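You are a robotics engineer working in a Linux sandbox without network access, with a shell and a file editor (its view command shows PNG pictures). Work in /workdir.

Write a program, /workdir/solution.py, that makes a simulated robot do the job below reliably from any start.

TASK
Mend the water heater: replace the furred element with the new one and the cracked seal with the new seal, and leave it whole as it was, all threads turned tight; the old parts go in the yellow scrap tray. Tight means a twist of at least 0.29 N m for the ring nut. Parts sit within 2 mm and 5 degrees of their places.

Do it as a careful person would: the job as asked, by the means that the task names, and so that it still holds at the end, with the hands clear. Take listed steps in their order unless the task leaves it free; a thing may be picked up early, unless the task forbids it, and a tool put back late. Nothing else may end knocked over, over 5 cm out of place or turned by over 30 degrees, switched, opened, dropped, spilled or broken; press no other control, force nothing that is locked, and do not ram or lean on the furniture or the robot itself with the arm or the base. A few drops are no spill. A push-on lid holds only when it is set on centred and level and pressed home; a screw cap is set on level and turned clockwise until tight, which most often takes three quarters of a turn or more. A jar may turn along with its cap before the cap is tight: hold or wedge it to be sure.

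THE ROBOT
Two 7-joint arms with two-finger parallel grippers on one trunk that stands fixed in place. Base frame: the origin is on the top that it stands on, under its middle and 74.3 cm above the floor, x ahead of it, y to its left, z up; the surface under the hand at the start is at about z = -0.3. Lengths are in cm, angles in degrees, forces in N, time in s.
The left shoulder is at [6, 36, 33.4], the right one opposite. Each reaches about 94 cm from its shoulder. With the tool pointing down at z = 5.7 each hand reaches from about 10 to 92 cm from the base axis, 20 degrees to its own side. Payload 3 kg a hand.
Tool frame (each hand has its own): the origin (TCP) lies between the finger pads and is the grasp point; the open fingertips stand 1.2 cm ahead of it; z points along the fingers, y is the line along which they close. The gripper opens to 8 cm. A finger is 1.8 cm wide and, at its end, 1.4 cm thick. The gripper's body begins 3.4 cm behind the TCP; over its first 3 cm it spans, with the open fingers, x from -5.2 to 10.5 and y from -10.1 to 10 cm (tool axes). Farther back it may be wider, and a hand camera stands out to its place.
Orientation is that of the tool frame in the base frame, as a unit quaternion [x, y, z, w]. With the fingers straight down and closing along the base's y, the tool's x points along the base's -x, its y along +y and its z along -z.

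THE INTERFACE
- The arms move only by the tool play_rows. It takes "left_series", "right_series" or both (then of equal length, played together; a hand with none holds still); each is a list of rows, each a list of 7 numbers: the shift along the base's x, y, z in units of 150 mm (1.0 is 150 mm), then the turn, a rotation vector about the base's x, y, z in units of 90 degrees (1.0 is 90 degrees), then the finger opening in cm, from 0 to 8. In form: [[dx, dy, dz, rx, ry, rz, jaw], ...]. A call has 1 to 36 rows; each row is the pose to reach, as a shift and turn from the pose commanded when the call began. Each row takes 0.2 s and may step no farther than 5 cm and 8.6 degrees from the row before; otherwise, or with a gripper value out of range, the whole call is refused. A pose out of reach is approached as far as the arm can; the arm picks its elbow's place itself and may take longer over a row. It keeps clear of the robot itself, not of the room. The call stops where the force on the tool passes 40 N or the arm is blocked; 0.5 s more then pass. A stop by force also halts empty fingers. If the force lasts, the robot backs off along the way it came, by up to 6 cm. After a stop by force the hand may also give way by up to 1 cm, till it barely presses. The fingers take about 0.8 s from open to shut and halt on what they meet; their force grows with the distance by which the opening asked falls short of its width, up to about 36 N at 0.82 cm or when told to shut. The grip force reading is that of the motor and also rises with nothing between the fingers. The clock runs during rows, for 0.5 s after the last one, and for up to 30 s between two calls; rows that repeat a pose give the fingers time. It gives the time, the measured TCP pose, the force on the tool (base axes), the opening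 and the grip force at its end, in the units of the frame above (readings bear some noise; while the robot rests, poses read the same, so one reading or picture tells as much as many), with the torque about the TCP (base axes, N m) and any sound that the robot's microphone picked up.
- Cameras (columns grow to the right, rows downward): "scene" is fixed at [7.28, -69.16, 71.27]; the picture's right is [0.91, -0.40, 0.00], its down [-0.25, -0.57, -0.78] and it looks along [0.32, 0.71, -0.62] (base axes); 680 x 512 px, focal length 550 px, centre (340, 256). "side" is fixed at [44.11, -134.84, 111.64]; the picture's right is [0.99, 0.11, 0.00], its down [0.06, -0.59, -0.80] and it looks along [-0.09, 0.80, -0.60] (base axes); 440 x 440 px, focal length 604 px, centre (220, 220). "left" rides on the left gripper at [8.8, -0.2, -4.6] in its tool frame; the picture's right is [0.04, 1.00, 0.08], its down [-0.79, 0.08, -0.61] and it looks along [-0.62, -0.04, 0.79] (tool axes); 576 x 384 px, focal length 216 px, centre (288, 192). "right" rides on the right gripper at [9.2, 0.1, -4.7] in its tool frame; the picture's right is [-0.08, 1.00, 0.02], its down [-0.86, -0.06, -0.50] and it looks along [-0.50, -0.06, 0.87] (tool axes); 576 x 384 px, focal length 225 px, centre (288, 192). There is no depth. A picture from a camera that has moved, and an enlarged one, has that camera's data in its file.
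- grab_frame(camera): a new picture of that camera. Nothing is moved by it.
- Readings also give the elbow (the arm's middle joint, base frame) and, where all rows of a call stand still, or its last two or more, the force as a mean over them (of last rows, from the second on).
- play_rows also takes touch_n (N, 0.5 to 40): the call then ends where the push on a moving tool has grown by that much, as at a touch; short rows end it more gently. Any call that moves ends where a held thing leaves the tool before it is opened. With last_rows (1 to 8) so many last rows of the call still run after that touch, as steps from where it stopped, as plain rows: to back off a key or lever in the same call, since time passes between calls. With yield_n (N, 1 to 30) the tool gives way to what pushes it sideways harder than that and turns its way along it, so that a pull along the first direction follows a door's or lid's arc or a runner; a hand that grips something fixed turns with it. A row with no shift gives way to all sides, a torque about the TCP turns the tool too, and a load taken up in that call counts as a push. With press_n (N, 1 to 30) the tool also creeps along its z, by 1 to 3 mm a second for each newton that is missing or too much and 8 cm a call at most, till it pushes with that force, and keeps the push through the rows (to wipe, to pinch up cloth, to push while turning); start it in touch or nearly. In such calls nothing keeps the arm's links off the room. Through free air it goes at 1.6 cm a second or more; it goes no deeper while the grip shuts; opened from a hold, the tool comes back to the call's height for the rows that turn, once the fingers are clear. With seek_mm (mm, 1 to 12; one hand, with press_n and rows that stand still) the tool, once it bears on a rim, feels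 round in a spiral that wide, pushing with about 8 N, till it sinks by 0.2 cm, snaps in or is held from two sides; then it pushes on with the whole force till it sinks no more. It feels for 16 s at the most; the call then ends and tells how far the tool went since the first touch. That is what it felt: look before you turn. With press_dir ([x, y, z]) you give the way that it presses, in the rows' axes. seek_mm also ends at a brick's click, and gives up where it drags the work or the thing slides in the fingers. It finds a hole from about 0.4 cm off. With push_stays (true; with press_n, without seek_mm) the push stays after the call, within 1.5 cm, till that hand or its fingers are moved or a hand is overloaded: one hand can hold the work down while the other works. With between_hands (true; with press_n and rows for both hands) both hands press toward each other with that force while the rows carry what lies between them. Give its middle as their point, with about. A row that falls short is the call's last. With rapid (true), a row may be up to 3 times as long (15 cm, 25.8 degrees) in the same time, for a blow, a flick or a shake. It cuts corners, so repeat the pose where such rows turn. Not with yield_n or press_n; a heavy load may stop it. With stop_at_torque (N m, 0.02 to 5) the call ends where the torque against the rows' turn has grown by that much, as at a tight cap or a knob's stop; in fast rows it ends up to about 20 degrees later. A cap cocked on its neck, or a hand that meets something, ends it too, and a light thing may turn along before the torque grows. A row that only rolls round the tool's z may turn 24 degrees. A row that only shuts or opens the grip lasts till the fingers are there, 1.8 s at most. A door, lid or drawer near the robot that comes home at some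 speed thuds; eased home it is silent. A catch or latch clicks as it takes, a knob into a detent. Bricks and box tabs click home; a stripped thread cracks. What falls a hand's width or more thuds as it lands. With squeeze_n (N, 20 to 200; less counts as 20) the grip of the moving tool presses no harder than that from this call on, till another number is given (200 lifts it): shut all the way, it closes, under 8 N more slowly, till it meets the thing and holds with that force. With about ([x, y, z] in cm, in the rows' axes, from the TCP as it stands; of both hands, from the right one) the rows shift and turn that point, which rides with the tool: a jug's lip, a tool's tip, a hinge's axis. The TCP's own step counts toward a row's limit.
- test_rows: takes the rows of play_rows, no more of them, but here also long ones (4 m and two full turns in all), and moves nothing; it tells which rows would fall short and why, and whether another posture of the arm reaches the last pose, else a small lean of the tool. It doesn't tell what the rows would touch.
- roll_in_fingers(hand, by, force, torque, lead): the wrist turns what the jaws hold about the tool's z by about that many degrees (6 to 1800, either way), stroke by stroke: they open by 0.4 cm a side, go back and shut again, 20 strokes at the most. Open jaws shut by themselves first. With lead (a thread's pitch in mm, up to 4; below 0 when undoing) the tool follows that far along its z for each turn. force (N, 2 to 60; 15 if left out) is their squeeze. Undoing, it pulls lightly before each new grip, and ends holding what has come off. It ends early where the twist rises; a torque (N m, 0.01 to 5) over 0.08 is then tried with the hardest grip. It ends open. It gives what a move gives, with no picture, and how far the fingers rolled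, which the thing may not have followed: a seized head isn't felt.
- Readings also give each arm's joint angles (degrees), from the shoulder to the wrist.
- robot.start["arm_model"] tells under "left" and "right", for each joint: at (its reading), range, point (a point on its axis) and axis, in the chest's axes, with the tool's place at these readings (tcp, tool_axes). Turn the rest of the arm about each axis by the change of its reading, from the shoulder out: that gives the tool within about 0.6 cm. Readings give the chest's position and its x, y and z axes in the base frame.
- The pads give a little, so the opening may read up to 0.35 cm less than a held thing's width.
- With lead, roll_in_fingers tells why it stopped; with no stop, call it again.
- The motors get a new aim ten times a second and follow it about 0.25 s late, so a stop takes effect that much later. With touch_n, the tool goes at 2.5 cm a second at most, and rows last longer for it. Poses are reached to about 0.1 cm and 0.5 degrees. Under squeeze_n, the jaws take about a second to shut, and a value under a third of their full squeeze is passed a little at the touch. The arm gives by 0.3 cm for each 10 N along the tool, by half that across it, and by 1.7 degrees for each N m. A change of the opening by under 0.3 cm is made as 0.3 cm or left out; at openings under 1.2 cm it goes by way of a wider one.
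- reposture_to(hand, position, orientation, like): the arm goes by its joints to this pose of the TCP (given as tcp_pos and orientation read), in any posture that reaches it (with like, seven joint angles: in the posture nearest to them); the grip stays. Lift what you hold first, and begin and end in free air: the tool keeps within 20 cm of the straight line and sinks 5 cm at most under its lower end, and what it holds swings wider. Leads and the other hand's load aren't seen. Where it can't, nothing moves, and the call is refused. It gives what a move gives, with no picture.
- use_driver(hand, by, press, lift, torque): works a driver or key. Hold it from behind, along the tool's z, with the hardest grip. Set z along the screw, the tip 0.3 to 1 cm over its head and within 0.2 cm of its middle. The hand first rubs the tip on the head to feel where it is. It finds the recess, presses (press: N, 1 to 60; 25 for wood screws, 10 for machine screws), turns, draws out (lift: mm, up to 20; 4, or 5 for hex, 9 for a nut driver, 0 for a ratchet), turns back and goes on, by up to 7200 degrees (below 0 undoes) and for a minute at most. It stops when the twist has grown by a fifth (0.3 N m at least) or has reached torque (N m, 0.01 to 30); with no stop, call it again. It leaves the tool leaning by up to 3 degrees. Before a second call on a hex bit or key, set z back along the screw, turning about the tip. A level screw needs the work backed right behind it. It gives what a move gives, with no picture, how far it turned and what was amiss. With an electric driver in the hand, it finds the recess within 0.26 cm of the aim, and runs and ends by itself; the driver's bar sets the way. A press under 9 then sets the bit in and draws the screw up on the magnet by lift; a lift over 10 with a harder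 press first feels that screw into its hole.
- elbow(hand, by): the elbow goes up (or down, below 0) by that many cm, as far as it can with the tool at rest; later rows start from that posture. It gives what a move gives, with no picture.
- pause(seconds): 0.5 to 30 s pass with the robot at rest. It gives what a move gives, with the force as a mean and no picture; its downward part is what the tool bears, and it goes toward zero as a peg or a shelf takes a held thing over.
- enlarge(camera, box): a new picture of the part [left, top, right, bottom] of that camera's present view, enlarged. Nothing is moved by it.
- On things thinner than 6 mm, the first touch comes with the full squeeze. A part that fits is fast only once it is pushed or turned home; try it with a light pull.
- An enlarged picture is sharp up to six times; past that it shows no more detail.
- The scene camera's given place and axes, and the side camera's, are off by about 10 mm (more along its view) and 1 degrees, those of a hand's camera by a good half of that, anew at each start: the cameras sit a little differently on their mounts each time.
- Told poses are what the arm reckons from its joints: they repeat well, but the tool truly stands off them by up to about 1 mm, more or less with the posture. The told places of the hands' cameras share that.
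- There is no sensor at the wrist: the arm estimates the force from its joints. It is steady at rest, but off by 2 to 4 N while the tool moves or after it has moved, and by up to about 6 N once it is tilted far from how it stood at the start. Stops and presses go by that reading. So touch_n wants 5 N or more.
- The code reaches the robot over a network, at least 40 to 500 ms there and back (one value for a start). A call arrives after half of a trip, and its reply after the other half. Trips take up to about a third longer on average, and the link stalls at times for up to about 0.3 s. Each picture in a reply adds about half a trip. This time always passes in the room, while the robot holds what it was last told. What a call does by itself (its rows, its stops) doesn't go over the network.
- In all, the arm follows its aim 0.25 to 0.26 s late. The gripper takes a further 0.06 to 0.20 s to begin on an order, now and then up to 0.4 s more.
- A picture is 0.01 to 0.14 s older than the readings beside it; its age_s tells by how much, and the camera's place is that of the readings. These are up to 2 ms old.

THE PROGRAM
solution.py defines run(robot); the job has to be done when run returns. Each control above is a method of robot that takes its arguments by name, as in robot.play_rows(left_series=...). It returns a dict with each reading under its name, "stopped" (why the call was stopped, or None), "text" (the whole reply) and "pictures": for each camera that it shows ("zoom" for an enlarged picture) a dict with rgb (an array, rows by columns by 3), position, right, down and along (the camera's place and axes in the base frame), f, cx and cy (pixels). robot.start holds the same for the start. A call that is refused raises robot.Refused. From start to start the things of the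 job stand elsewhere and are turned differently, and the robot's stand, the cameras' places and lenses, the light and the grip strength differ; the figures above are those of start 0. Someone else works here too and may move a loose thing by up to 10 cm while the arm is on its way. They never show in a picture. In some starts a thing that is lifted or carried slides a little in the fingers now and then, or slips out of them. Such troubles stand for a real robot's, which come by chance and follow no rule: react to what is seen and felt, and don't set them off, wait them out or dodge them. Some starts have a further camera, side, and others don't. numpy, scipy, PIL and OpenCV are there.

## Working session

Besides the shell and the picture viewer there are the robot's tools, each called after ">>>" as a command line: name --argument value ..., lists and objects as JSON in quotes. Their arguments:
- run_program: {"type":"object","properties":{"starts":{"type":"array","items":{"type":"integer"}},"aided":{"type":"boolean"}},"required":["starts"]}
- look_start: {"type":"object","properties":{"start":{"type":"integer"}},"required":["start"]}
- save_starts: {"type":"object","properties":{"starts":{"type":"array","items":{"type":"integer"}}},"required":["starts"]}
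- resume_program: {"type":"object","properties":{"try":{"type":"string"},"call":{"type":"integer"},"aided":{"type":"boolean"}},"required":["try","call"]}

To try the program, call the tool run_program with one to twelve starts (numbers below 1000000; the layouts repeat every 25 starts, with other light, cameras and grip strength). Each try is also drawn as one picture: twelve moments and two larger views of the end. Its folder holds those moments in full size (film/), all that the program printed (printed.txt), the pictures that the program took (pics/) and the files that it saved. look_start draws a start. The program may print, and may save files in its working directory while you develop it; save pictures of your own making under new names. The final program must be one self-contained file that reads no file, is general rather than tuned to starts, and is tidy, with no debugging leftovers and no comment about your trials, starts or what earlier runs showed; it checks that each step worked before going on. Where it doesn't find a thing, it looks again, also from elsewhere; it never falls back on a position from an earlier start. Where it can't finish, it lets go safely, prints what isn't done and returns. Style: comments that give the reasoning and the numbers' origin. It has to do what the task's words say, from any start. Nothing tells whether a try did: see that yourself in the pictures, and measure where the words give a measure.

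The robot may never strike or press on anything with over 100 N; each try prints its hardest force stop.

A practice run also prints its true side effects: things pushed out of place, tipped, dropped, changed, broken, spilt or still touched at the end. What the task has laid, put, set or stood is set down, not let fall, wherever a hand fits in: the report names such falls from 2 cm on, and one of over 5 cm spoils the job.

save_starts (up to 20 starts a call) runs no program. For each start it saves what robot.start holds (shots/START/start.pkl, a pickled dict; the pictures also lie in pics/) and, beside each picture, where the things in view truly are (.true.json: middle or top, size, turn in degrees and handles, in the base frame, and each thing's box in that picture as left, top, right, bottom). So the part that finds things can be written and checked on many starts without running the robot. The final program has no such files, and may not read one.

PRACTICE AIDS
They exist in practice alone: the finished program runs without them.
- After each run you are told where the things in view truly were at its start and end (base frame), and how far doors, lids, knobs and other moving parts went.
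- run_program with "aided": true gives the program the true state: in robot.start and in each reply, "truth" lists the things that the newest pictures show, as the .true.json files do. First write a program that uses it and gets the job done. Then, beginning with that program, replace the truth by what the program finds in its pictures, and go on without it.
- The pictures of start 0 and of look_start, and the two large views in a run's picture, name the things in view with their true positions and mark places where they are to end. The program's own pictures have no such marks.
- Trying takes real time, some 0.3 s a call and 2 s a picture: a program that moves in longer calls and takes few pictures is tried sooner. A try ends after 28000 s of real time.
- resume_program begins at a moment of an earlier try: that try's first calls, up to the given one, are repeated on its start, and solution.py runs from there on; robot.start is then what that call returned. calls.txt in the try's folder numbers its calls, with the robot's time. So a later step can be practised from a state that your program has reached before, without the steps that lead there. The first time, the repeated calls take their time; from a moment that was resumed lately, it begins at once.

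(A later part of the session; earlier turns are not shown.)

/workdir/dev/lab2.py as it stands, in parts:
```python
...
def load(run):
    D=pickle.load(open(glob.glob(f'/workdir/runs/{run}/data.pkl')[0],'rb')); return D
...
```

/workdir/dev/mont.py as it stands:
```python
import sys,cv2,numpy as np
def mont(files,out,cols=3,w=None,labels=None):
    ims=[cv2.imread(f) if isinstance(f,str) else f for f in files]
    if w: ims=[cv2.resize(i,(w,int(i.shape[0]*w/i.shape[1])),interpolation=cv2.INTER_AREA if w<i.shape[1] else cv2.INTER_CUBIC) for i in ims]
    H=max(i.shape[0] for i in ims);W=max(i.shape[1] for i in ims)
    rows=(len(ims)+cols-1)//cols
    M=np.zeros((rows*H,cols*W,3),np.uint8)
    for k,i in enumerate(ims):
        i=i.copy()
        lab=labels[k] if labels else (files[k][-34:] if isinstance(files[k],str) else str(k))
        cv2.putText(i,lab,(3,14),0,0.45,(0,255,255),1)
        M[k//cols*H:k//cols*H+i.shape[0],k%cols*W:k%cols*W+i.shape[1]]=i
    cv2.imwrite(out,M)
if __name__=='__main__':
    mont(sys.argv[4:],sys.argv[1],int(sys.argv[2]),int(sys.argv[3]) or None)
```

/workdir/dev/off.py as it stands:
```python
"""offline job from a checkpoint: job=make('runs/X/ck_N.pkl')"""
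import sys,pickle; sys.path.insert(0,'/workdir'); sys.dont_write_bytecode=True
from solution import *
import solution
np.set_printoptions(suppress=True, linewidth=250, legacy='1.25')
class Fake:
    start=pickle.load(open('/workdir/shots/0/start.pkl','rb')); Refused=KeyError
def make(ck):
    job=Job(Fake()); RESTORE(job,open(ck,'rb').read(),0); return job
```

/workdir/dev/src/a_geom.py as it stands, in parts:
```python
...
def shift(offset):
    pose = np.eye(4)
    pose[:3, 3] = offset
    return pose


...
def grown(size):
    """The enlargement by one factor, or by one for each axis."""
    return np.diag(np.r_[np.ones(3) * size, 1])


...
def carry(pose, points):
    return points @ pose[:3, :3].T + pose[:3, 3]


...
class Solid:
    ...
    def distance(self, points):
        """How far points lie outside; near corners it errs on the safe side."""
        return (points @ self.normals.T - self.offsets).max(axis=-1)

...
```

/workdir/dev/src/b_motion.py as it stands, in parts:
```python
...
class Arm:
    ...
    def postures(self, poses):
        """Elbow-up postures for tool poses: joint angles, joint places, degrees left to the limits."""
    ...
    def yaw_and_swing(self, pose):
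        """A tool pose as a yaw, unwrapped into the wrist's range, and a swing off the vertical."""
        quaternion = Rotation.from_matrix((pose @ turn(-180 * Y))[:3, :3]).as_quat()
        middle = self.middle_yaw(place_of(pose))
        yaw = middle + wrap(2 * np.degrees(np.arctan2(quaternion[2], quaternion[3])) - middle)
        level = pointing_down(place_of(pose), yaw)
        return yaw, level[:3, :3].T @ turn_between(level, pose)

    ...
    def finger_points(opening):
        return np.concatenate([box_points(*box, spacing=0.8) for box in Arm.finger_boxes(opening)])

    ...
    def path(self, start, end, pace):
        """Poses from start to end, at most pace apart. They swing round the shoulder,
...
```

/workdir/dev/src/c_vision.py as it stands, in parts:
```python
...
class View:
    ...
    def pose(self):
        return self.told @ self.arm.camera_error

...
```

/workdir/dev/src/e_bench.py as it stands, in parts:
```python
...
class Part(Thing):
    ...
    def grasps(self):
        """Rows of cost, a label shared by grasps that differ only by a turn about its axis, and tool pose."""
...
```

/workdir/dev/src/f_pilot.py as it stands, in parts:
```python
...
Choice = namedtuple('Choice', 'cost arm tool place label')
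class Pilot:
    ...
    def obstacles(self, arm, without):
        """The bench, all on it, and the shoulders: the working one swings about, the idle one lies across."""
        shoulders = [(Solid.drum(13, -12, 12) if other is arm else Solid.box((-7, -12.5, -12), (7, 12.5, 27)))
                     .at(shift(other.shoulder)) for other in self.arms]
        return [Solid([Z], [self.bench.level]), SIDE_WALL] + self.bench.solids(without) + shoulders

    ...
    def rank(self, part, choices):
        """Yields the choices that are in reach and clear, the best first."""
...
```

```bash
cd /workdir; grep -v "^\[[0-9 ]*\]       [rl] " runs/061_start128/log.txt | awk '/== fit the new element/{f=1} f' | cut -c1-230 | head -70
```

```text
[381 50] == fit the new element call 204
[385 50]   survey 1 []
[408 51]   saw#49 heater  [ 32.18 -10.95  -0.31] lean 0.0 yaw -4.5 s 0.942 [0.65 0.84] ERR [-0.12  0.05  0.2 ] tilt 0 dyaw -0.5
[415 51]   saw#50 heater  [ 32.32 -11.    -0.28] lean 0.0 yaw -4.9 s 0.950 [0.86 0.86 0.9 ] ERR [ 0.02 -0.    0.33] tilt 0 dyaw -0.9
[420 51]   saw#51 heater  [ 32.35 -11.03  -0.61] lean 0.0 yaw -4.7 s 0.963 [0.88 0.85 0.8  0.83] ERR [ 0.05 -0.03  0.16] tilt 0 dyaw -0.7
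[425 52]   saw#52 heater  [ 32.33 -11.01  -0.72] lean 0.0 yaw -4.7 s 0.964 [0.86 0.86 0.83 0.81 0.82] ERR [ 0.03 -0.01  0.05] tilt 0 dyaw -0.7
[429 52]   saw#53 heater  [ 32.33 -11.02  -0.73] lean 0.0 yaw -4.6 s 0.965 [0.87 0.86 0.83 0.81 0.83 0.83] ERR [ 0.03 -0.02  0.07] tilt 0 dyaw -0.6
[433 53]   saw#54 heater  [ 32.33 -11.02  -0.73] lean 0.0 yaw -4.6 s 0.966 [0.87 0.85 0.83 0.81 0.83 0.83 0.84] ERR [ 0.03 -0.02  0.07] tilt 0 dyaw -0.6
[441 53]   go left [ 24.8 -36.5   9.4] [-135.0, array([-1., -0., -0.])] cost 12.2 (0, 0)
[444 53]   saw#55 new element  [ 24.83 -36.61  -0.86] lean 0.3 yaw 0.0 s 0.968 [0.95] ERR [ 0.   -0.11 -0.36] tilt 0 dyaw 69.0
[446 53]   saw#56 new element  [ 24.82 -36.6   -0.86] lean 0.2 yaw 0.0 s 0.968 [0.91 0.98] ERR [-0.01 -0.1  -0.36] tilt 0 dyaw 69.0
[446 53]   saw#56 new element pins [ 24.82 -36.6   -0.86] lean 0.2 yaw -69.4 s 0.968 [1. 1.] ERR [-0.01 -0.1  -0.36] tilt 0 dyaw -0.4
[449 53]    lower False 0.04
[453 53]   saw#57 new element  [ 24.82 -36.69   1.15] lean 0.2 yaw -69.4 s 0.968 [0.97] ERR [ 0.01 -0.07 -0.25] tilt 0 dyaw -0.4
[453 53]    in hand [ 0.02  0.01 -0.04] [-0.1 -0.2 -0. ]
Trying again to fit the new element: stopped in row 4 (left hand): the held thing left the tool.
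[461 53] == fit the new element call 251
[470 53]    straighten left [-18. -22.  20. 133.   8.  68.  -2.] [  2. -20.   2. 133.   1.  67.   4.]
[481 53]   survey 1 ['element stand', 'new element']
[485 53]   survey 2 ['element stand', 'new element']
[485 53]    test right [34.3 13.8 51.1] (row 24: the arm would meet the robot's body; short by 0.0 cm and 81.0 degrees; another posture of the arm reaches the last pose)
[485 53]    test right [34.3 13.8 51.1] (row 24: the arm would meet the robot's body; short by 0.0 cm and 81.0 degrees; another posture of the arm reaches the last pose)
[485 53]    test right [34.3 13.8 51.1] (row 24: the arm would meet the robot's body; short by 0.0 cm and 81.0 degrees; another posture of the arm reaches the last pose)
[485 53]   survey 3 ['element stand', 'new element']
[485 53]    test right [ 47.3 -10.2  45.1] (row 24: joint 2, 7 at its end (1 is at the shoulder); short by 0.1 cm and 41.0 degrees; another posture of the arm reaches the last pose)
[485 53]    test right [ 47.3 -10.2  45.1] (row 24: joint 2, 7 at its end (1 is at the shoulder); short by 0.1 cm and 41.0 degrees; another posture of the arm reaches the last pose)
[485 53]    test right [ 47.3 -10.2  45.1] (row 24: joint 2, 7 at its end (1 is at the shoulder); short by 0.1 cm and 41.0 degrees; another posture of the arm reaches the last pose)
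[485 53]   survey 4 ['element stand', 'new element']
[485 54]   find element stand 15 [(0.91, [37.0, -25.0, -1.0])]
[485 54]   saw#61 element stand  [ 37.06 -24.9   -0.73] lean 0.0 yaw 0.0 s 0.966 [0.98 0.87 0.87 0.87] ERR [-0.04 -0.2  -4.23] tilt 0 dyaw -12.0
[485 54]   find new element 1.5 [(0.75, [31.0, -9.0, 5.0]), (0.71, [32.0, -11.0, 11.0]), (0.67, [31.0, -9.0, 7.0])]
[485 57]   not located new element [0.53416149 0.72115385 0.73076923 0.73076923 0.6       ] [31.04379416 -9.08734557  3.83409348]
[485 59]   not located new element [0.48780488 0.66826923 0.67788462 0.67788462 0.46634615] [ 32.35232883 -10.38121511  11.6474878 ]
[485 61]   not located new element [0.50276243 0.72037915 0.7014218  0.70616114 0.55555556] [30.88732623 -8.54155388  5.34762367]
[501 61]   survey 5 ['new element']
[501 61]   find new element 1.5 [(0.75, [31.0, -9.0, 5.0]), (0.69, [31.0, -9.0, 7.0]), (0.66, [32.0, -11.0, 11.0])]
[501 63]   not located new element [0.67142857 0.71428571 0.7047619  0.62254902 0.38513514] [ 31.10439777 -10.33937106   3.93516698]
[501 66]   not located new element [0.62745098 0.6372549  0.61764706 0.24401914 0.15254237] [32.37033486 -9.02049699  7.41823665]
[501 68]   not located new element [0.62679426 0.63636364 0.63157895 0.38709677 0.27011494] [ 32.77482523 -11.57742618  10.71229705]
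[513 68]   survey 6 ['new element']
[513 68]   find new element 1.5 [(0.65, [33.0, -11.0, 3.0]), (0.63, [32.0, -12.0, 9.0]), (0.63, [32.0, -11.0, 11.0])]
[513 68]   find new element 15 [(0.65, [33.0, -11.0, 3.0]), (0.63, [32.0, -12.0, 9.0]), (0.63, [32.0, -11.0, 11.0])]
[513 70]   find new element 15 [(0.88, [25.0, -36.0, 1.0]), (0.71, [34.0, -24.0, 1.0]), (0.67, [31.0, -26.0, 1.0])]
[513 72]   not located new element [0.91549296 0.90610329 0.82474227 0.         0.        ] [ 24.68338477 -35.96824041   0.60829635]
[513 74]   not located new element [0.80319149 0.82446809 0.73856209 0.         0.        ] [ 34.25102554 -23.70749802   0.65273537]
[513 77]   not located new element [0.63297872 0.67021277 0.74172185 0.         0.        ] [ 30.72300893 -26.33367363   0.78474848]
[527 77]   survey 7 ['new element']
[527 78]   find new element 1.5 [(0.57, [33.0, -11.0, 3.0]), (0.55, [33.0, -11.0, 10.0]), (0.5, [33.0, -10.0, 6.0])]
[527 78]   find new element 15 [(0.57, [33.0, -11.0, 3.0]), (0.55, [33.0, -11.0, 10.0]), (0.5, [33.0, -10.0, 6.0])]
[527 79]   find new element 15 [(0.59, [38.0, -29.0, 1.0]), (0.59, [25.0, -36.0, 1.0]), (0.57, [33.0, -11.0, 3.0])]
[527 81]   find new element 15 [(0.63, [38.0, -29.0, 1.0]), (0.59, [38.0, -29.0, 1.0]), (0.59, [25.0, -36.0, 1.0])]
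[527 83]   find new element 15 [(0.63, [38.0, -29.0, 1.0]), (0.59, [38.0, -29.0, 1.0]), (0.59, [25.0, -36.0, 1.0])]
[527 85]   find new element 12 [(0.63, [38.0, -29.0, 1.0]), (0.59, [38.0, -29.0, 1.0]), (0.59, [25.0, -36.0, 1.0])]
[527 95]   find new element 12 [(0.72, [22.0, 14.0, 0.0]), (0.66, [25.0, 11.0, 2.0]), (0.63, [38.0, -29.0, 1.0])]
[527 107]   find new element 12 [(0.72, [22.0, 14.0, 0.0]), (0.66, [25.0, 11.0, 2.0]), (0.63, [21.0, 15.0, 1.0])]
[527 110]   not located new element [0.61842105 0.54320988 0.67132867 0.47567568 0.35675676] [22.6478655  15.10554066  0.28902728]
[527 112]   not located new element [0.44186047 0.53097345 0.48648649 0.45989305 0.40641711] [26.82780968 11.74443382  2.56855508]
[527 114]   not located new element [0.47115385 0.59803922 0.54716981 0.59574468 0.60194175] [21.53310545 15.34229589  1.06588313]
[566 114]   survey 8 ['new element']
[566 115]   find new element 1.5 [(0.62, [33.0, -11.0, 3.0]), (0.48, [32.0, -11.0, 11.0]), (0.47, [33.0, -10.0, 7.0])]
[566 115]   find new element 15 [(0.62, [33.0, -11.0, 3.0]), (0.48, [32.0, -11.0, 11.0]), (0.47, [33.0, -10.0, 7.0])]
[566 117]   find new element 15 [(0.62, [33.0, -11.0, 3.0]), (0.6, [25.0, -36.0, 1.0]), (0.49, [38.0, -29.0, 1.0])]
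[566 119]   find new element 15 [(0.62, [33.0, -11.0, 3.0]), (0.6, [25.0, -36.0, 1.0]), (0.51, [38.0, -28.0, 0.0])]
[566 121]   find new element 15 [(0.62, [33.0, -11.0, 3.0]), (0.6, [25.0, -36.0, 1.0]), (0.51, [38.0, -28.0, 0.0])]
[566 122]   find new element 12 [(0.62, [33.0, -11.0, 3.0]), (0.6, [25.0, -36.0, 1.0]), (0.52, [25.0, 11.0, -1.0])]
[566 132]   find new element 12 [(0.62, [33.0, -11.0, 3.0]), (0.6, [25.0, -36.0, 1.0]), (0.54, [32.0, -19.0, 1.0])]
[566 143]   find new element 12 [(0.62, [33.0, -11.0, 3.0]), (0.6, [22.0, 16.0, 1.0]), (0.6, [25.0, -36.0, 1.0])]
[566 145]   not located new element [0.6        0.55555556 0.15311005 0.66455696 0.53      ] [ 33.2487228  -11.59754233   2.48103672]
[566 147]   not located new element [0.53465347 0.54166667 0.62439024 0.53588517 0.32692308] [20.71729911 15.4384859  -0.06442797]
[566 147]   saw#80 new element  [ 24.53 -36.03   0.76] lean 84.6 yaw 60.1 s 0.968 [0.83 0.   0.   0.92 0.96] ERR [-0.17 -0.32 -0.02] tilt 85 dyaw 2.1
```

```bash
cd /workdir; ls runs/061_start146/film; grep "leaflet " runs/061_start146/log.txt | grep saw | cut -c1-200; grep "saw#.* heater" runs/061_start146/log.txt | tail -1| cut -c1-200
```

```text
00_0s.png
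01_29s.png
02_53s.png
03_78s.png
04_106s.png
05_142s.png
06_171s.png
07_217s.png
08_278s.png
09_345s.png
10_427s.png
11_505s.png
[16 8]   saw#3 leaflet  [47.38 24.54  0.46] lean 0.0 yaw -8.7 s 1.015 [0.91 1.   1.   1.  ] ERR [ -0.29   0.23 -13.14] tilt 0 dyaw 0.3
[68 11]   saw#10 heater  [32.58  4.92 -0.19] lean 0.0 yaw -3.9 s 1.045 [0.9  0.95 0.91 0.89 0.9  0.94 0.92] ERR [-0.02  0.02 -0.06] tilt 0 dyaw 0.1
```

View /workdir/runs/061_start146/film.png

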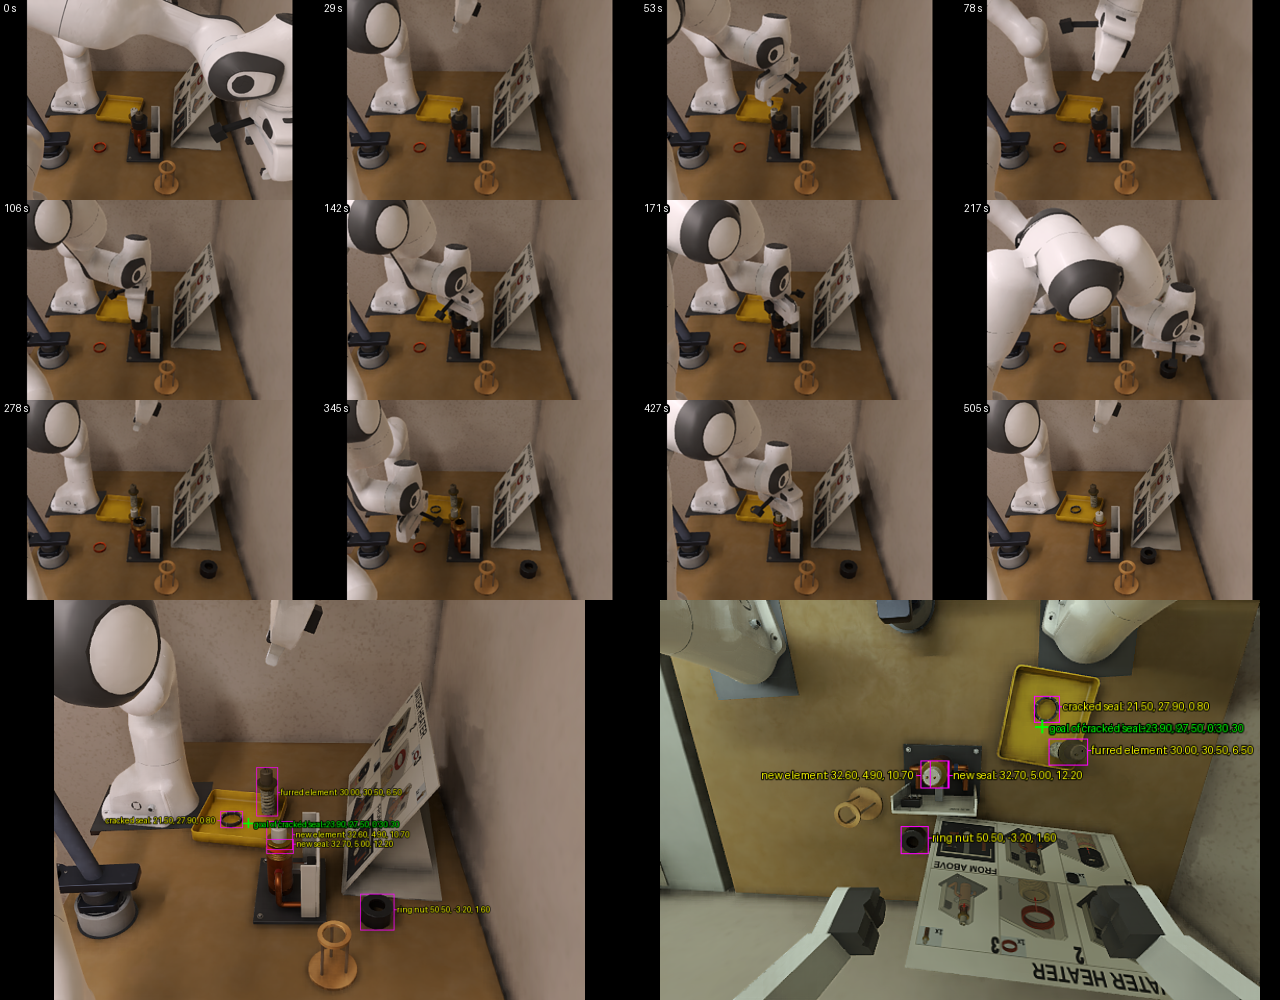

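```bash
cd /workdir; cat > /tmp/t146.py <<'E'
import sys,time; sys.path.insert(0,'dev')
from off import *
job=make('runs/061_start146/ck_241.pkl'); b=job.bench; P=job.pilot
part=b.nut; part.found=True; part.pose=shift((50.64,-3.41,-0.15))
print(b.level,b.wall.pose.round(2), b.stand.pose[:3,3])
ch=[Choice(c,a,t,part.pose,l) for c,l,t in part.grasps() for a in P.arms[:1]]
print(len(ch))
t=time.time(); r=list(P.rank(part,ch)); print(len(r), time.time()-t)
for c in r[:10]: print(c.cost,c.arm.name,c.label,c.arm.yaw_and_swing(c.tool))
arm=P.arms[0]; solids=P.obstacles(arm,None)
rows=[]
for c in ch:
    hand=carry(c.tool,arm.body_points); f=carry(c.tool,arm.finger_points(8.0))
    d=np.array([s.distance(np.r_[hand,hand[::2]+9*Z]).min() for s in solids]); e=np.array([s.distance(f).min() for s in solids])
    rows.append((d.min(),d.argmin(),e.min(),e.argmin(),c.label,round(arm.yaw_and_swing(c.tool)[0])))
rows.sort(key=lambda r:-min(r[0],r[2]+0.5))
for r in rows[:15]: print(r)
E
python3 /tmp/t146.py
```

```text
-0.1879994679780642 [[ 0.99  0.15  0.   99.91]
 [-0.15  0.99  0.   29.01]
 [ 0.    0.    1.    0.46]
 [ 0.    0.    0.    1.  ]] [ 41.19158849 -14.88888646  -0.18799947]
792
3 3.0866777896881104
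21.808430586852584 right (0, -20) (89.99999999999997, array([ -0., -20.,  -0.]))
22.830225933611885 right (1, -20) (89.99999999999997, array([ -0., -20.,  -0.]))
23.945107277520496 right (0, -30) (90.0, array([  0., -30.,  -0.]))
(0.7164445994703073, 9, 0.959479759948735, 26, (0, -30), 90)
(0.6683009462331029, 9, 0.959479759948735, 26, (0, -20), 90)
(0.6683009462331029, 9, 0.30255019404187256, 0, (1, -20), 90)
(0.4909502888796027, 21, 0.8956983790214252, 26, (0, -30), 105)
(0.43131771988903544, 13, 0.959479759948735, 26, (0, -10), 90)
(0.43131771988903544, 13, 0.399946804463177, 0, (1, -10), 90)
(0.3215322414347692, 9, 0.8966529354097688, 26, (0, -10), 75)
(0.3215322414347692, 9, 0.399946804463177, 0, (1, -10), 75)
(0.31599482390930755, 9, 0.8914390280141546, 26, (0, -20), 75)
(0.30150646431510353, 9, 0.8956983790214252, 26, (0, -30), 75)
(0.29765558803798764, 9, 0.30255019404187256, 0, (1, -20), 75)
(0.04387451796625719, 13, 0.8914390280141617, 26, (0, -20), 105)
(0.04387451796625719, 13, 0.30255019404187256, 0, (1, -20), 105)
(-0.0001490094082491622, 0, 0.24876898343673778, 0, (1, -30), 75)
(-0.0001490094082491622, 0, 0.24876898343673778, 0, (1, -30), 90)
```

```bash
cd /workdir; for d in runs/058* runs/061*; do echo $d $(grep -h "saw#.* wall" $d/log.txt | cut -c18-130) "|" $(grep -h "saw#.* leaflet" $d/log.txt | head -1| cut -c22-45); done
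```

```text
runs/058_start126 ll [ 73.38 -24.01 -0.05] lean 0.0 yaw -1.5 s 1.000 [1. 1. 0. 0.4] | t [47.62 29.88 -0.05] l
runs/058_start128 ll [ 70.03 -34. -0.13] lean 0.0 yaw -5.3 s 1.000 [1. 1. 0. 1.] | t [49.76 20.76 -0.13] l
runs/058_start130 ll [ 70.12 -44.01 -0.12] lean 0.0 yaw -6.5 s 1.000 [0.89 0.93 0. 0.92] | t [55.3 24.04 -0.12] l
runs/058_start131 ll [ 75.76 -20.04 0.19] lean 0.0 yaw 8.9 s 1.000 [1. 0.77 0. 0.77] | t [46.97 19.19 0.19] l
runs/058_start132 ll [ 64.86 -44. 0.15] lean 0.0 yaw -2.0 s 1.000 [1. 1. 0.96 0.68] | t [44.2 23.19 0.15] l
runs/058_start133 ll [72.79 -8.02 0.3 ] lean 0.0 yaw 6.4 s 1.000 [1. 0.93 0. 1. ] | t [42.74 35.77 0.3 ] l
runs/058_start134 ll [ 71.65 -23.04 -0.42] lean 0.0 yaw 6.1 s 1.000 [0.95 0.53 0. 1. ] | t [39.97 30.32 -0.42] l
runs/058_start135 ll [71.21 6. -0.19] lean 0.0 yaw 0.9 s 1.000 [0.94 1. 0.24 0.84] | t [42.38 43.71 -0.19] l
runs/058_start138 ll [ 74.69 -37.02 0.11] lean 0.0 yaw 4.5 s 1.000 [1. 0.93 0. 1. ] | t [42.59 16.01 0.11] l
runs/058_start143 ll [ 76.22 -11.97 -0.68] lean 0.0 yaw 6.4 s 1.000 [0.96 0.88 0. 0.4 ] | t [50.25 34.61 -0.68] l
runs/058_start144 ll [ 63.09 -43.01 0.24] lean 0.0 yaw -4.5 s 1.000 [1. 0.94 0. 1. ] | t [41.13 24.74 0.24] l
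runs/058_start146 ll [ 69.81 -29.99 0.44] lean 0.0 yaw -4.4 s 1.000 [0.88 1. 0. 1. ] | t [47.68 24.24 0.44] l
runs/061_start126 ll [ 73.71 -44.98 -0.16] lean 0.0 yaw -3.4 s 1.000 [1. 1. 1. 1.] | t [48.18 29.6 -0.16] l
runs/061_start128 ll [ 70.04 -36.1 -0.22] lean 0.0 yaw -5.4 s 1.000 [1. 1. 1. 1.] | t [49.95 20.11 -0.22] l
runs/061_start131 ll [87.65 27.01 0.15] lean 0.0 yaw -2.3 s 1.000 [0.16 1. 1. 1. ] | t [47.28 19.48 0.15] l
runs/061_start134 ll [ 74.42 -41.06 -0.37] lean 0.0 yaw 5.9 s 1.000 [0.87 0.94 0. 0.96] | t [39.96 30.24 -0.37] l
runs/061_start138 ll [ 75.17 -35.99 0.2 ] lean 0.0 yaw 4.1 s 1.000 [1. 0.8 0. 1. ] | t [41.98 17.31 0.2 ] l
runs/061_start143 ll [ 82.04 -43.11 -0.61] lean 0.0 yaw 6.7 s 1.000 [0.93 1. 1. 1. ] | t [50.48 34.14 -0.61] l
runs/061_start144 ll [ 62.9 -44.99 0.15] lean 0.0 yaw -4.5 s 1.000 [0.95 0.95 0. 1. ] | t [41.13 24.85 0.15] l
runs/061_start146 ll [99.91 29.01 0.46] lean 0.0 yaw -8.6 s 1.000 [0. 1. 1. 1.] | t [47.38 24.54 0.46] l
```

```bash
cd /workdir; rm -f /tmp/m.png; python3 dev/lab2.py 2 576 061_start146:0,1,2,3; cat dev/lab2.py
```

```text
import sys, pickle, glob, time, json, os
sys.path.insert(0,'/workdir/dev')
from mont import mont
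for f in ('a_geom','dev_head','b_motion','c_vision','d_things','e_bench','f_pilot','g_job'): exec(open(f'/workdir/dev/src/{f}.py').read())
np.set_printoptions(precision=2, suppress=True, linewidth=200, legacy='1.25')
def load(run):
    D=pickle.load(open(glob.glob(f'/workdir/runs/{run}/data.pkl')[0],'rb')); return D
def view_of(x):
    a=Arm.__new__(Arm); a.name=x['hand']; a.mount=np.linalg.inv(x['tool'])@camera_pose(x['pic']); a.camera_error=x['E']; a.gap=x['gap']; a.pose=x['tool']
    pic=dict(x['pic']); pic['rgb']=cv2.imdecode(pic['jpg'],1)[:,:,::-1]
    v=View(a,pic); v.rgb=pic['rgb']; return v
def things(s=1):
    b=Bench(); b.heater.size=np.full(3,s); b.heater.pose=np.eye(4); b.stock()
    return {t.name:t for t in [b.heater,b.leaflet,b.wall,b.tray,b.stand]+b.parts}
def draw(v, items, zoom=1, mask=False):
    im=cv2.resize(v.rgb[:,:,::-1],None,fx=zoom,fy=zoom,interpolation=cv2.INTER_CUBIC)
    if mask: cv2.drawContours(im,[c*zoom for c in cv2.findContours(v.free,cv2.RETR_LIST,cv2.CHAIN_APPROX_SIMPLE)[0]],-1,(255,0,255),1)
    for k,(shape,pose) in enumerate(items):
        own,pts,n,tol=v.trace(shape,np.linalg.inv(v.pose)@pose)
        for p in v.pixels(pts): cv2.circle(im,tuple(np.int32(np.clip(((p+.5)*zoom-.5)*16,-9e4,9e4))),18,[(0,255,0),(255,128,0),(0,0,255),(255,0,255),(255,255,0),(0,255,255)][k%6],-1,cv2.LINE_AA,4)
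    return im
if __name__=='__main__':
    # lab2.py cols width run:idx ...
    T=things(); ims=[]; labs=[]
    for a in sys.argv[3:]:
        run,idx=a.split(':'); D=load(run)
        for i in idx.split(','):
            x=D[int(i)]; ims.append(draw(view_of(x),[(T[n].shape,f) for n,f in x['fits']],mask=True)); labs.append(f'{run}#{i} {x["tag"]}')
    mont(ims,'/tmp/m.png',int(sys.argv[1]),int(sys.argv[2]) or None,labs)
```

View /tmp/m.png

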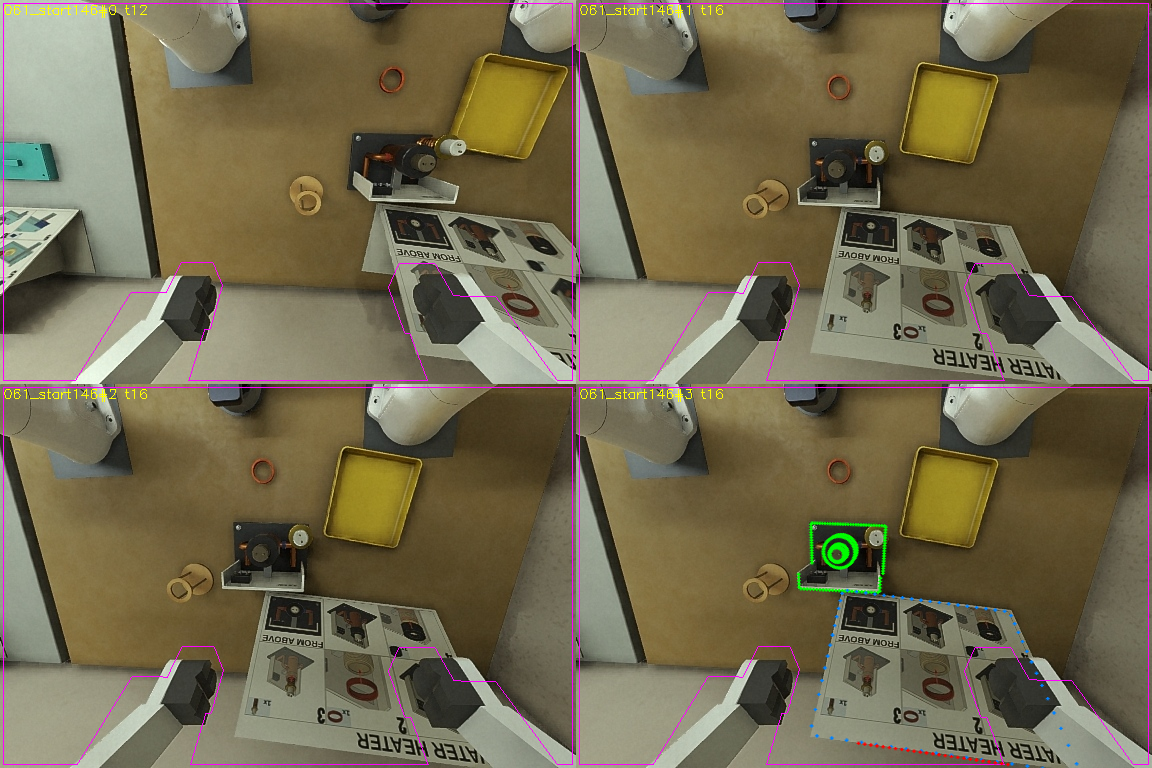

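```bash
cd /workdir; grep -h "   test " runs/061*/log.txt | cut -c12-150 | sed 's/^.*test/test/' | sort | uniq -c | sort -rn | head -20; cat > /tmp/t128.py <<'E'
import sys,time; sys.path.insert(0,'dev')
from off import *
job=make('runs/061_start128/ck_251.pkl'); b=job.bench; P=job.pilot
b.stand.pose=shift((37.06,-24.9,-0.73))
D=pickle.load(open('runs/061_start128/data.pkl','rb'))
part=b.new_element; part.found=True; part.pose=D[80]['fits'][-1][1]@grown(1/part.size)
print(b.level,part.pose.round(2), carry(part.pose,part.hull)[:,2].min())
for arm in P.arms:
  ch=[Choice(c,arm,t,part.pose,l) for c,l,t in part.grasps()]
  t=time.time(); r=list(P.rank(part,ch)); print(arm.name,len(ch),len(r), time.time()-t)
  solids=P.obstacles(arm,None)
  J,Pt,S=arm.postures([c.tool for c in ch])
  for c,j,p,s_ in zip(ch,J,Pt,S):
    hand=carry(c.tool,arm.body_points); f=carry(c.tool,arm.finger_points(part.OPENING))
    d=np.array([s.distance(np.r_[hand,hand[::2]+9*Z]).min() for s in solids]); e=np.array([s.distance(f).min() for s in solids]); l=np.array([s.distance(np.linspace(p[3],p[5],6)).min() for s in solids])
    print(c.label,round(arm.yaw_and_swing(c.tool)[0]),'body %.1f(%d) tips %.1f(%d) link %.1f(%d) spare %.0f roll %.0f'%(d.min(),d.argmin(),e.min(),e.argmin(),l.min(),l.argmin(),s_,j[6]-arm.joint_ranges[6].mean()), [round(x.cost) for x in r if np.allclose(x.tool,c.tool)])
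E
python3 /tmp/t128.py
```

```text
      3 test right [34.6 13.8 50.8] (row 24: the arm would meet the robot's body; short by 0.0 cm and 81.0 degrees; another posture of the arm rea
      3 test right [34.3 13.8 51.1] (row 24: the arm would meet the robot's body; short by 0.0 cm and 81.0 degrees; another posture of the arm rea
      3 test right [34.2 13.9 50.4] (row 24: the arm would meet the robot's body; short by 0.0 cm and 81.0 degrees; another posture of the arm rea
      3 test right [ 47.6 -10.2  44.8] (row 24: joint 2, 7 at its end (1 is at the shoulder); short by 0.1 cm and 42.0 degrees; another posture of
      3 test right [ 47.3 -10.2  45.1] (row 24: joint 2, 7 at its end (1 is at the shoulder); short by 0.1 cm and 41.0 degrees; another posture of
      3 test right [ 47.2 -10.1  44.4] (row 24: the arm would meet the robot's body; short by 0.2 cm and 47.0 degrees; another posture of the arm 
      3 test left [26.8 -9.6 31.5] (row 25: the arm would meet the robot's body; short by 0.5 cm and 84.0 degrees; another posture of the arm reac
      3 est right [48.1 -9.5 44.7] (row 24: joint 2, 7 at its end (1 is at the shoulder); short by 0.1 cm and 43.0 degrees; another posture of the 
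      3 est right [35.1 14.5 50.7] (row 24: the arm would meet the robot's body; short by 0.1 cm and 81.0 degrees; another posture of the arm reach
      3 est right [34.6 14.  50.8] (row 24: the arm would meet the robot's body; short by 0.0 cm and 81.0 degrees; another posture of the arm reach
      3 est right [34.3 13.8 51.1] (row 24: the arm would meet the robot's body; short by 0.0 cm and 81.0 degrees; another posture of the arm reach
      3 est right [34.2 13.9 50.4] (row 24: the arm would meet the robot's body; short by 0.0 cm and 81.0 degrees; another posture of the arm reach
      3 est right [33.4 13.7 51. ] (row 24: the arm would meet the robot's body; short by 0.0 cm and 83.0 degrees; another posture of the arm reach
      3 est right [ 47.6 -10.   44.8] (row 24: joint 2, 7 at its end (1 is at the shoulder); short by 0.1 cm and 42.0 degrees; another posture of t
      3 est right [ 47.3 -10.2  45.1] (row 24: joint 2, 7 at its end (1 is at the shoulder); short by 0.1 cm and 41.0 degrees; another posture of t
      3 est right [ 47.2 -10.1  44.4] (row 24: the arm would meet the robot's body; short by 0.2 cm and 47.0 degrees; another posture of the arm re
      3 est right [ 46.4 -10.3  45. ] (row 24: joint 2, 7 at its end (1 is at the shoulder); short by 0.1 cm and 41.0 degrees; another posture of t
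      2 test right [13.5 -9.   1.4] (row 19: the arm would meet the robot's body; short by 1.8 cm and 0.0 degrees; another posture of the arm reac
      2 test right [11.9 -8.4  1.4] (row 22: the arm would meet the robot's body; short by 3.4 cm and 0.0 degrees; another posture of the arm reac
      2 test left [ 17.7 -20.8   1.3] (row 13: the arm would meet the robot's body; short by 0.0 cm and 115.0 degrees; another posture of the arm 
-0.7273208978220411 [[  0.05  -0.82   0.56  24.53]
 [  0.08   0.57   0.82 -36.03]
 [ -1.     0.01   0.09   0.76]
 [  0.     0.     0.     1.  ]] -0.7391270607244986
right 24 1 0.07489180564880371
(0, -140) 55 body -4.2(0) tips 0.7(23) link -5.4(4) spare -65 roll -46 []
(0, -130) 55 body -2.4(0) tips 0.7(23) link -5.7(4) spare -64 roll -30 []
(0, -120) 55 body -1.9(31) tips 0.7(23) link -5.7(4) spare -62 roll -17 []
(0, -110) 55 body -1.3(31) tips 0.7(23) link 5.9(31) spare 9 roll -136 []
(0, -100) 55 body 0.6(21) tips 0.8(23) link 8.0(31) spare 14 roll -133 [25]
(0, -90) 55 body 0.0(21) tips 0.8(23) link 2.1(31) spare -4 roll 5 []
(0, -80) 55 body -0.4(21) tips 0.7(23) link 4.9(31) spare -99 roll -29 []
(0, -70) 55 body -0.5(21) tips 0.6(23) link 5.2(31) spare 7 roll 50 []
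(0, -60) 55 body -0.8(21) tips 0.5(23) link 6.7(31) spare 11 roll 45 []
(0, -50) 55 body -1.5(21) tips 0.5(23) link 8.2(31) spare 17 roll 44 []
(0, -40) 55 body -2.1(21) tips 0.5(21) link 9.0(31) spare 23 roll 44 []
(0, -30) 55 body -2.5(10) tips 0.2(21) link 8.9(9) spare 30 roll 45 []
(0, 30) 235 body -4.1(0) tips 0.2(21) link 8.9(9) spare 29 roll -135 []
(0, 40) 235 body -2.2(0) tips 0.5(21) link 9.0(31) spare 23 roll -136 []
(0, 50) 235 body -1.5(21) tips 0.5(23) link 8.2(31) spare 17 roll -136 []
(0, 60) 235 body -1.4(9) tips 0.5(23) link 6.7(31) spare 11 roll -135 []
(0, 70) 235 body -1.3(9) tips 0.6(23) link 5.2(31) spare 7 roll -130 []
(0, 80) 235 body -0.7(9) tips 0.7(23) link 4.9(31) spare -99 roll -209 []
(0, 90) 235 body -0.4(21) tips 0.8(23) link 2.1(31) spare -11 roll -175 []
(0, 100) 235 body -0.1(21) tips 0.8(23) link 8.0(31) spare -149 roll -313 []
(0, 110) 235 body -1.3(31) tips 0.7(23) link -4.8(4) spare -61 roll -186 []
(0, 120) 235 body -2.1(31) tips 0.7(23) link -5.7(4) spare -62 roll -197 []
(0, 130) 235 body -2.1(31) tips 0.7(23) link -5.7(4) spare -64 roll -210 []
(0, 140) 235 body -2.1(31) tips 0.7(23) link -5.4(4) spare -65 roll -226 []
left 24 0 0.10742402076721191
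(0, -140) 55 body -4.1(0) tips 0.7(23) link 5.5(31) spare -99 roll 182 []
(0, -130) 55 body -2.3(0) tips 0.7(23) link 5.5(31) spare -27 roll 191 []
(0, -120) 55 body -1.2(22) tips 0.7(23) link 8.8(31) spare -33 roll 197 []
(0, -110) 55 body -0.4(22) tips 0.7(23) link 11.3(31) spare -34 roll 198 []
(0, -100) 55 body 0.6(21) tips 0.8(23) link 11.8(9) spare -33 roll 197 []
(0, -90) 55 body 0.0(21) tips 0.8(23) link 11.1(9) spare -31 roll 195 []
(0, -80) 55 body -0.4(21) tips 0.7(23) link 9.8(9) spare -26 roll 190 []
(0, -70) 55 body -0.5(21) tips 0.6(23) link 8.2(9) spare -18 roll 182 []
(0, -60) 55 body -0.8(21) tips 0.5(23) link 6.7(9) spare -2 roll 166 []
(0, -50) 55 body -1.5(21) tips 0.5(23) link 6.7(9) spare 28 roll 136 []
(0, -40) 55 body -2.1(21) tips 0.5(21) link 7.4(9) spare 44 roll 107 []
(0, -30) 55 body -2.5(10) tips 0.2(21) link 6.8(9) spare 42 roll 90 []
(0, 30) -125 body -3.9(0) tips 0.2(21) link 6.8(9) spare 42 roll -90 []
(0, 40) -125 body -2.2(0) tips 0.5(21) link 7.4(9) spare 44 roll -73 []
(0, 50) -125 body -1.5(21) tips 0.5(23) link 6.7(9) spare 44 roll -44 []
(0, 60) -125 body -1.1(9) tips 0.5(23) link 6.7(9) spare 43 roll -14 []
(0, 70) -125 body -1.0(10) tips 0.6(23) link 8.2(9) spare 43 roll 2 []
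(0, 80) -125 body -0.3(10) tips 0.7(23) link 9.8(9) spare 42 roll 10 []
(0, 90) -125 body -0.1(21) tips 0.8(23) link 11.1(9) spare 41 roll 15 []
(0, 100) -125 body -0.0(21) tips 0.8(23) link 11.8(9) spare 38 roll 17 []
(0, 110) -125 body 0.6(21) tips 0.7(23) link 11.3(31) spare 33 roll 18 []
(0, 120) -125 body -0.2(22) tips 0.7(23) link 8.8(31) spare 27 roll 17 []
(0, 130) -125 body -0.9(22) tips 0.7(23) link 5.5(31) spare 17 roll 11 []
(0, 140) -125 body -1.2(31) tips 0.7(23) link 5.5(31) spare -99 roll 2 []
```

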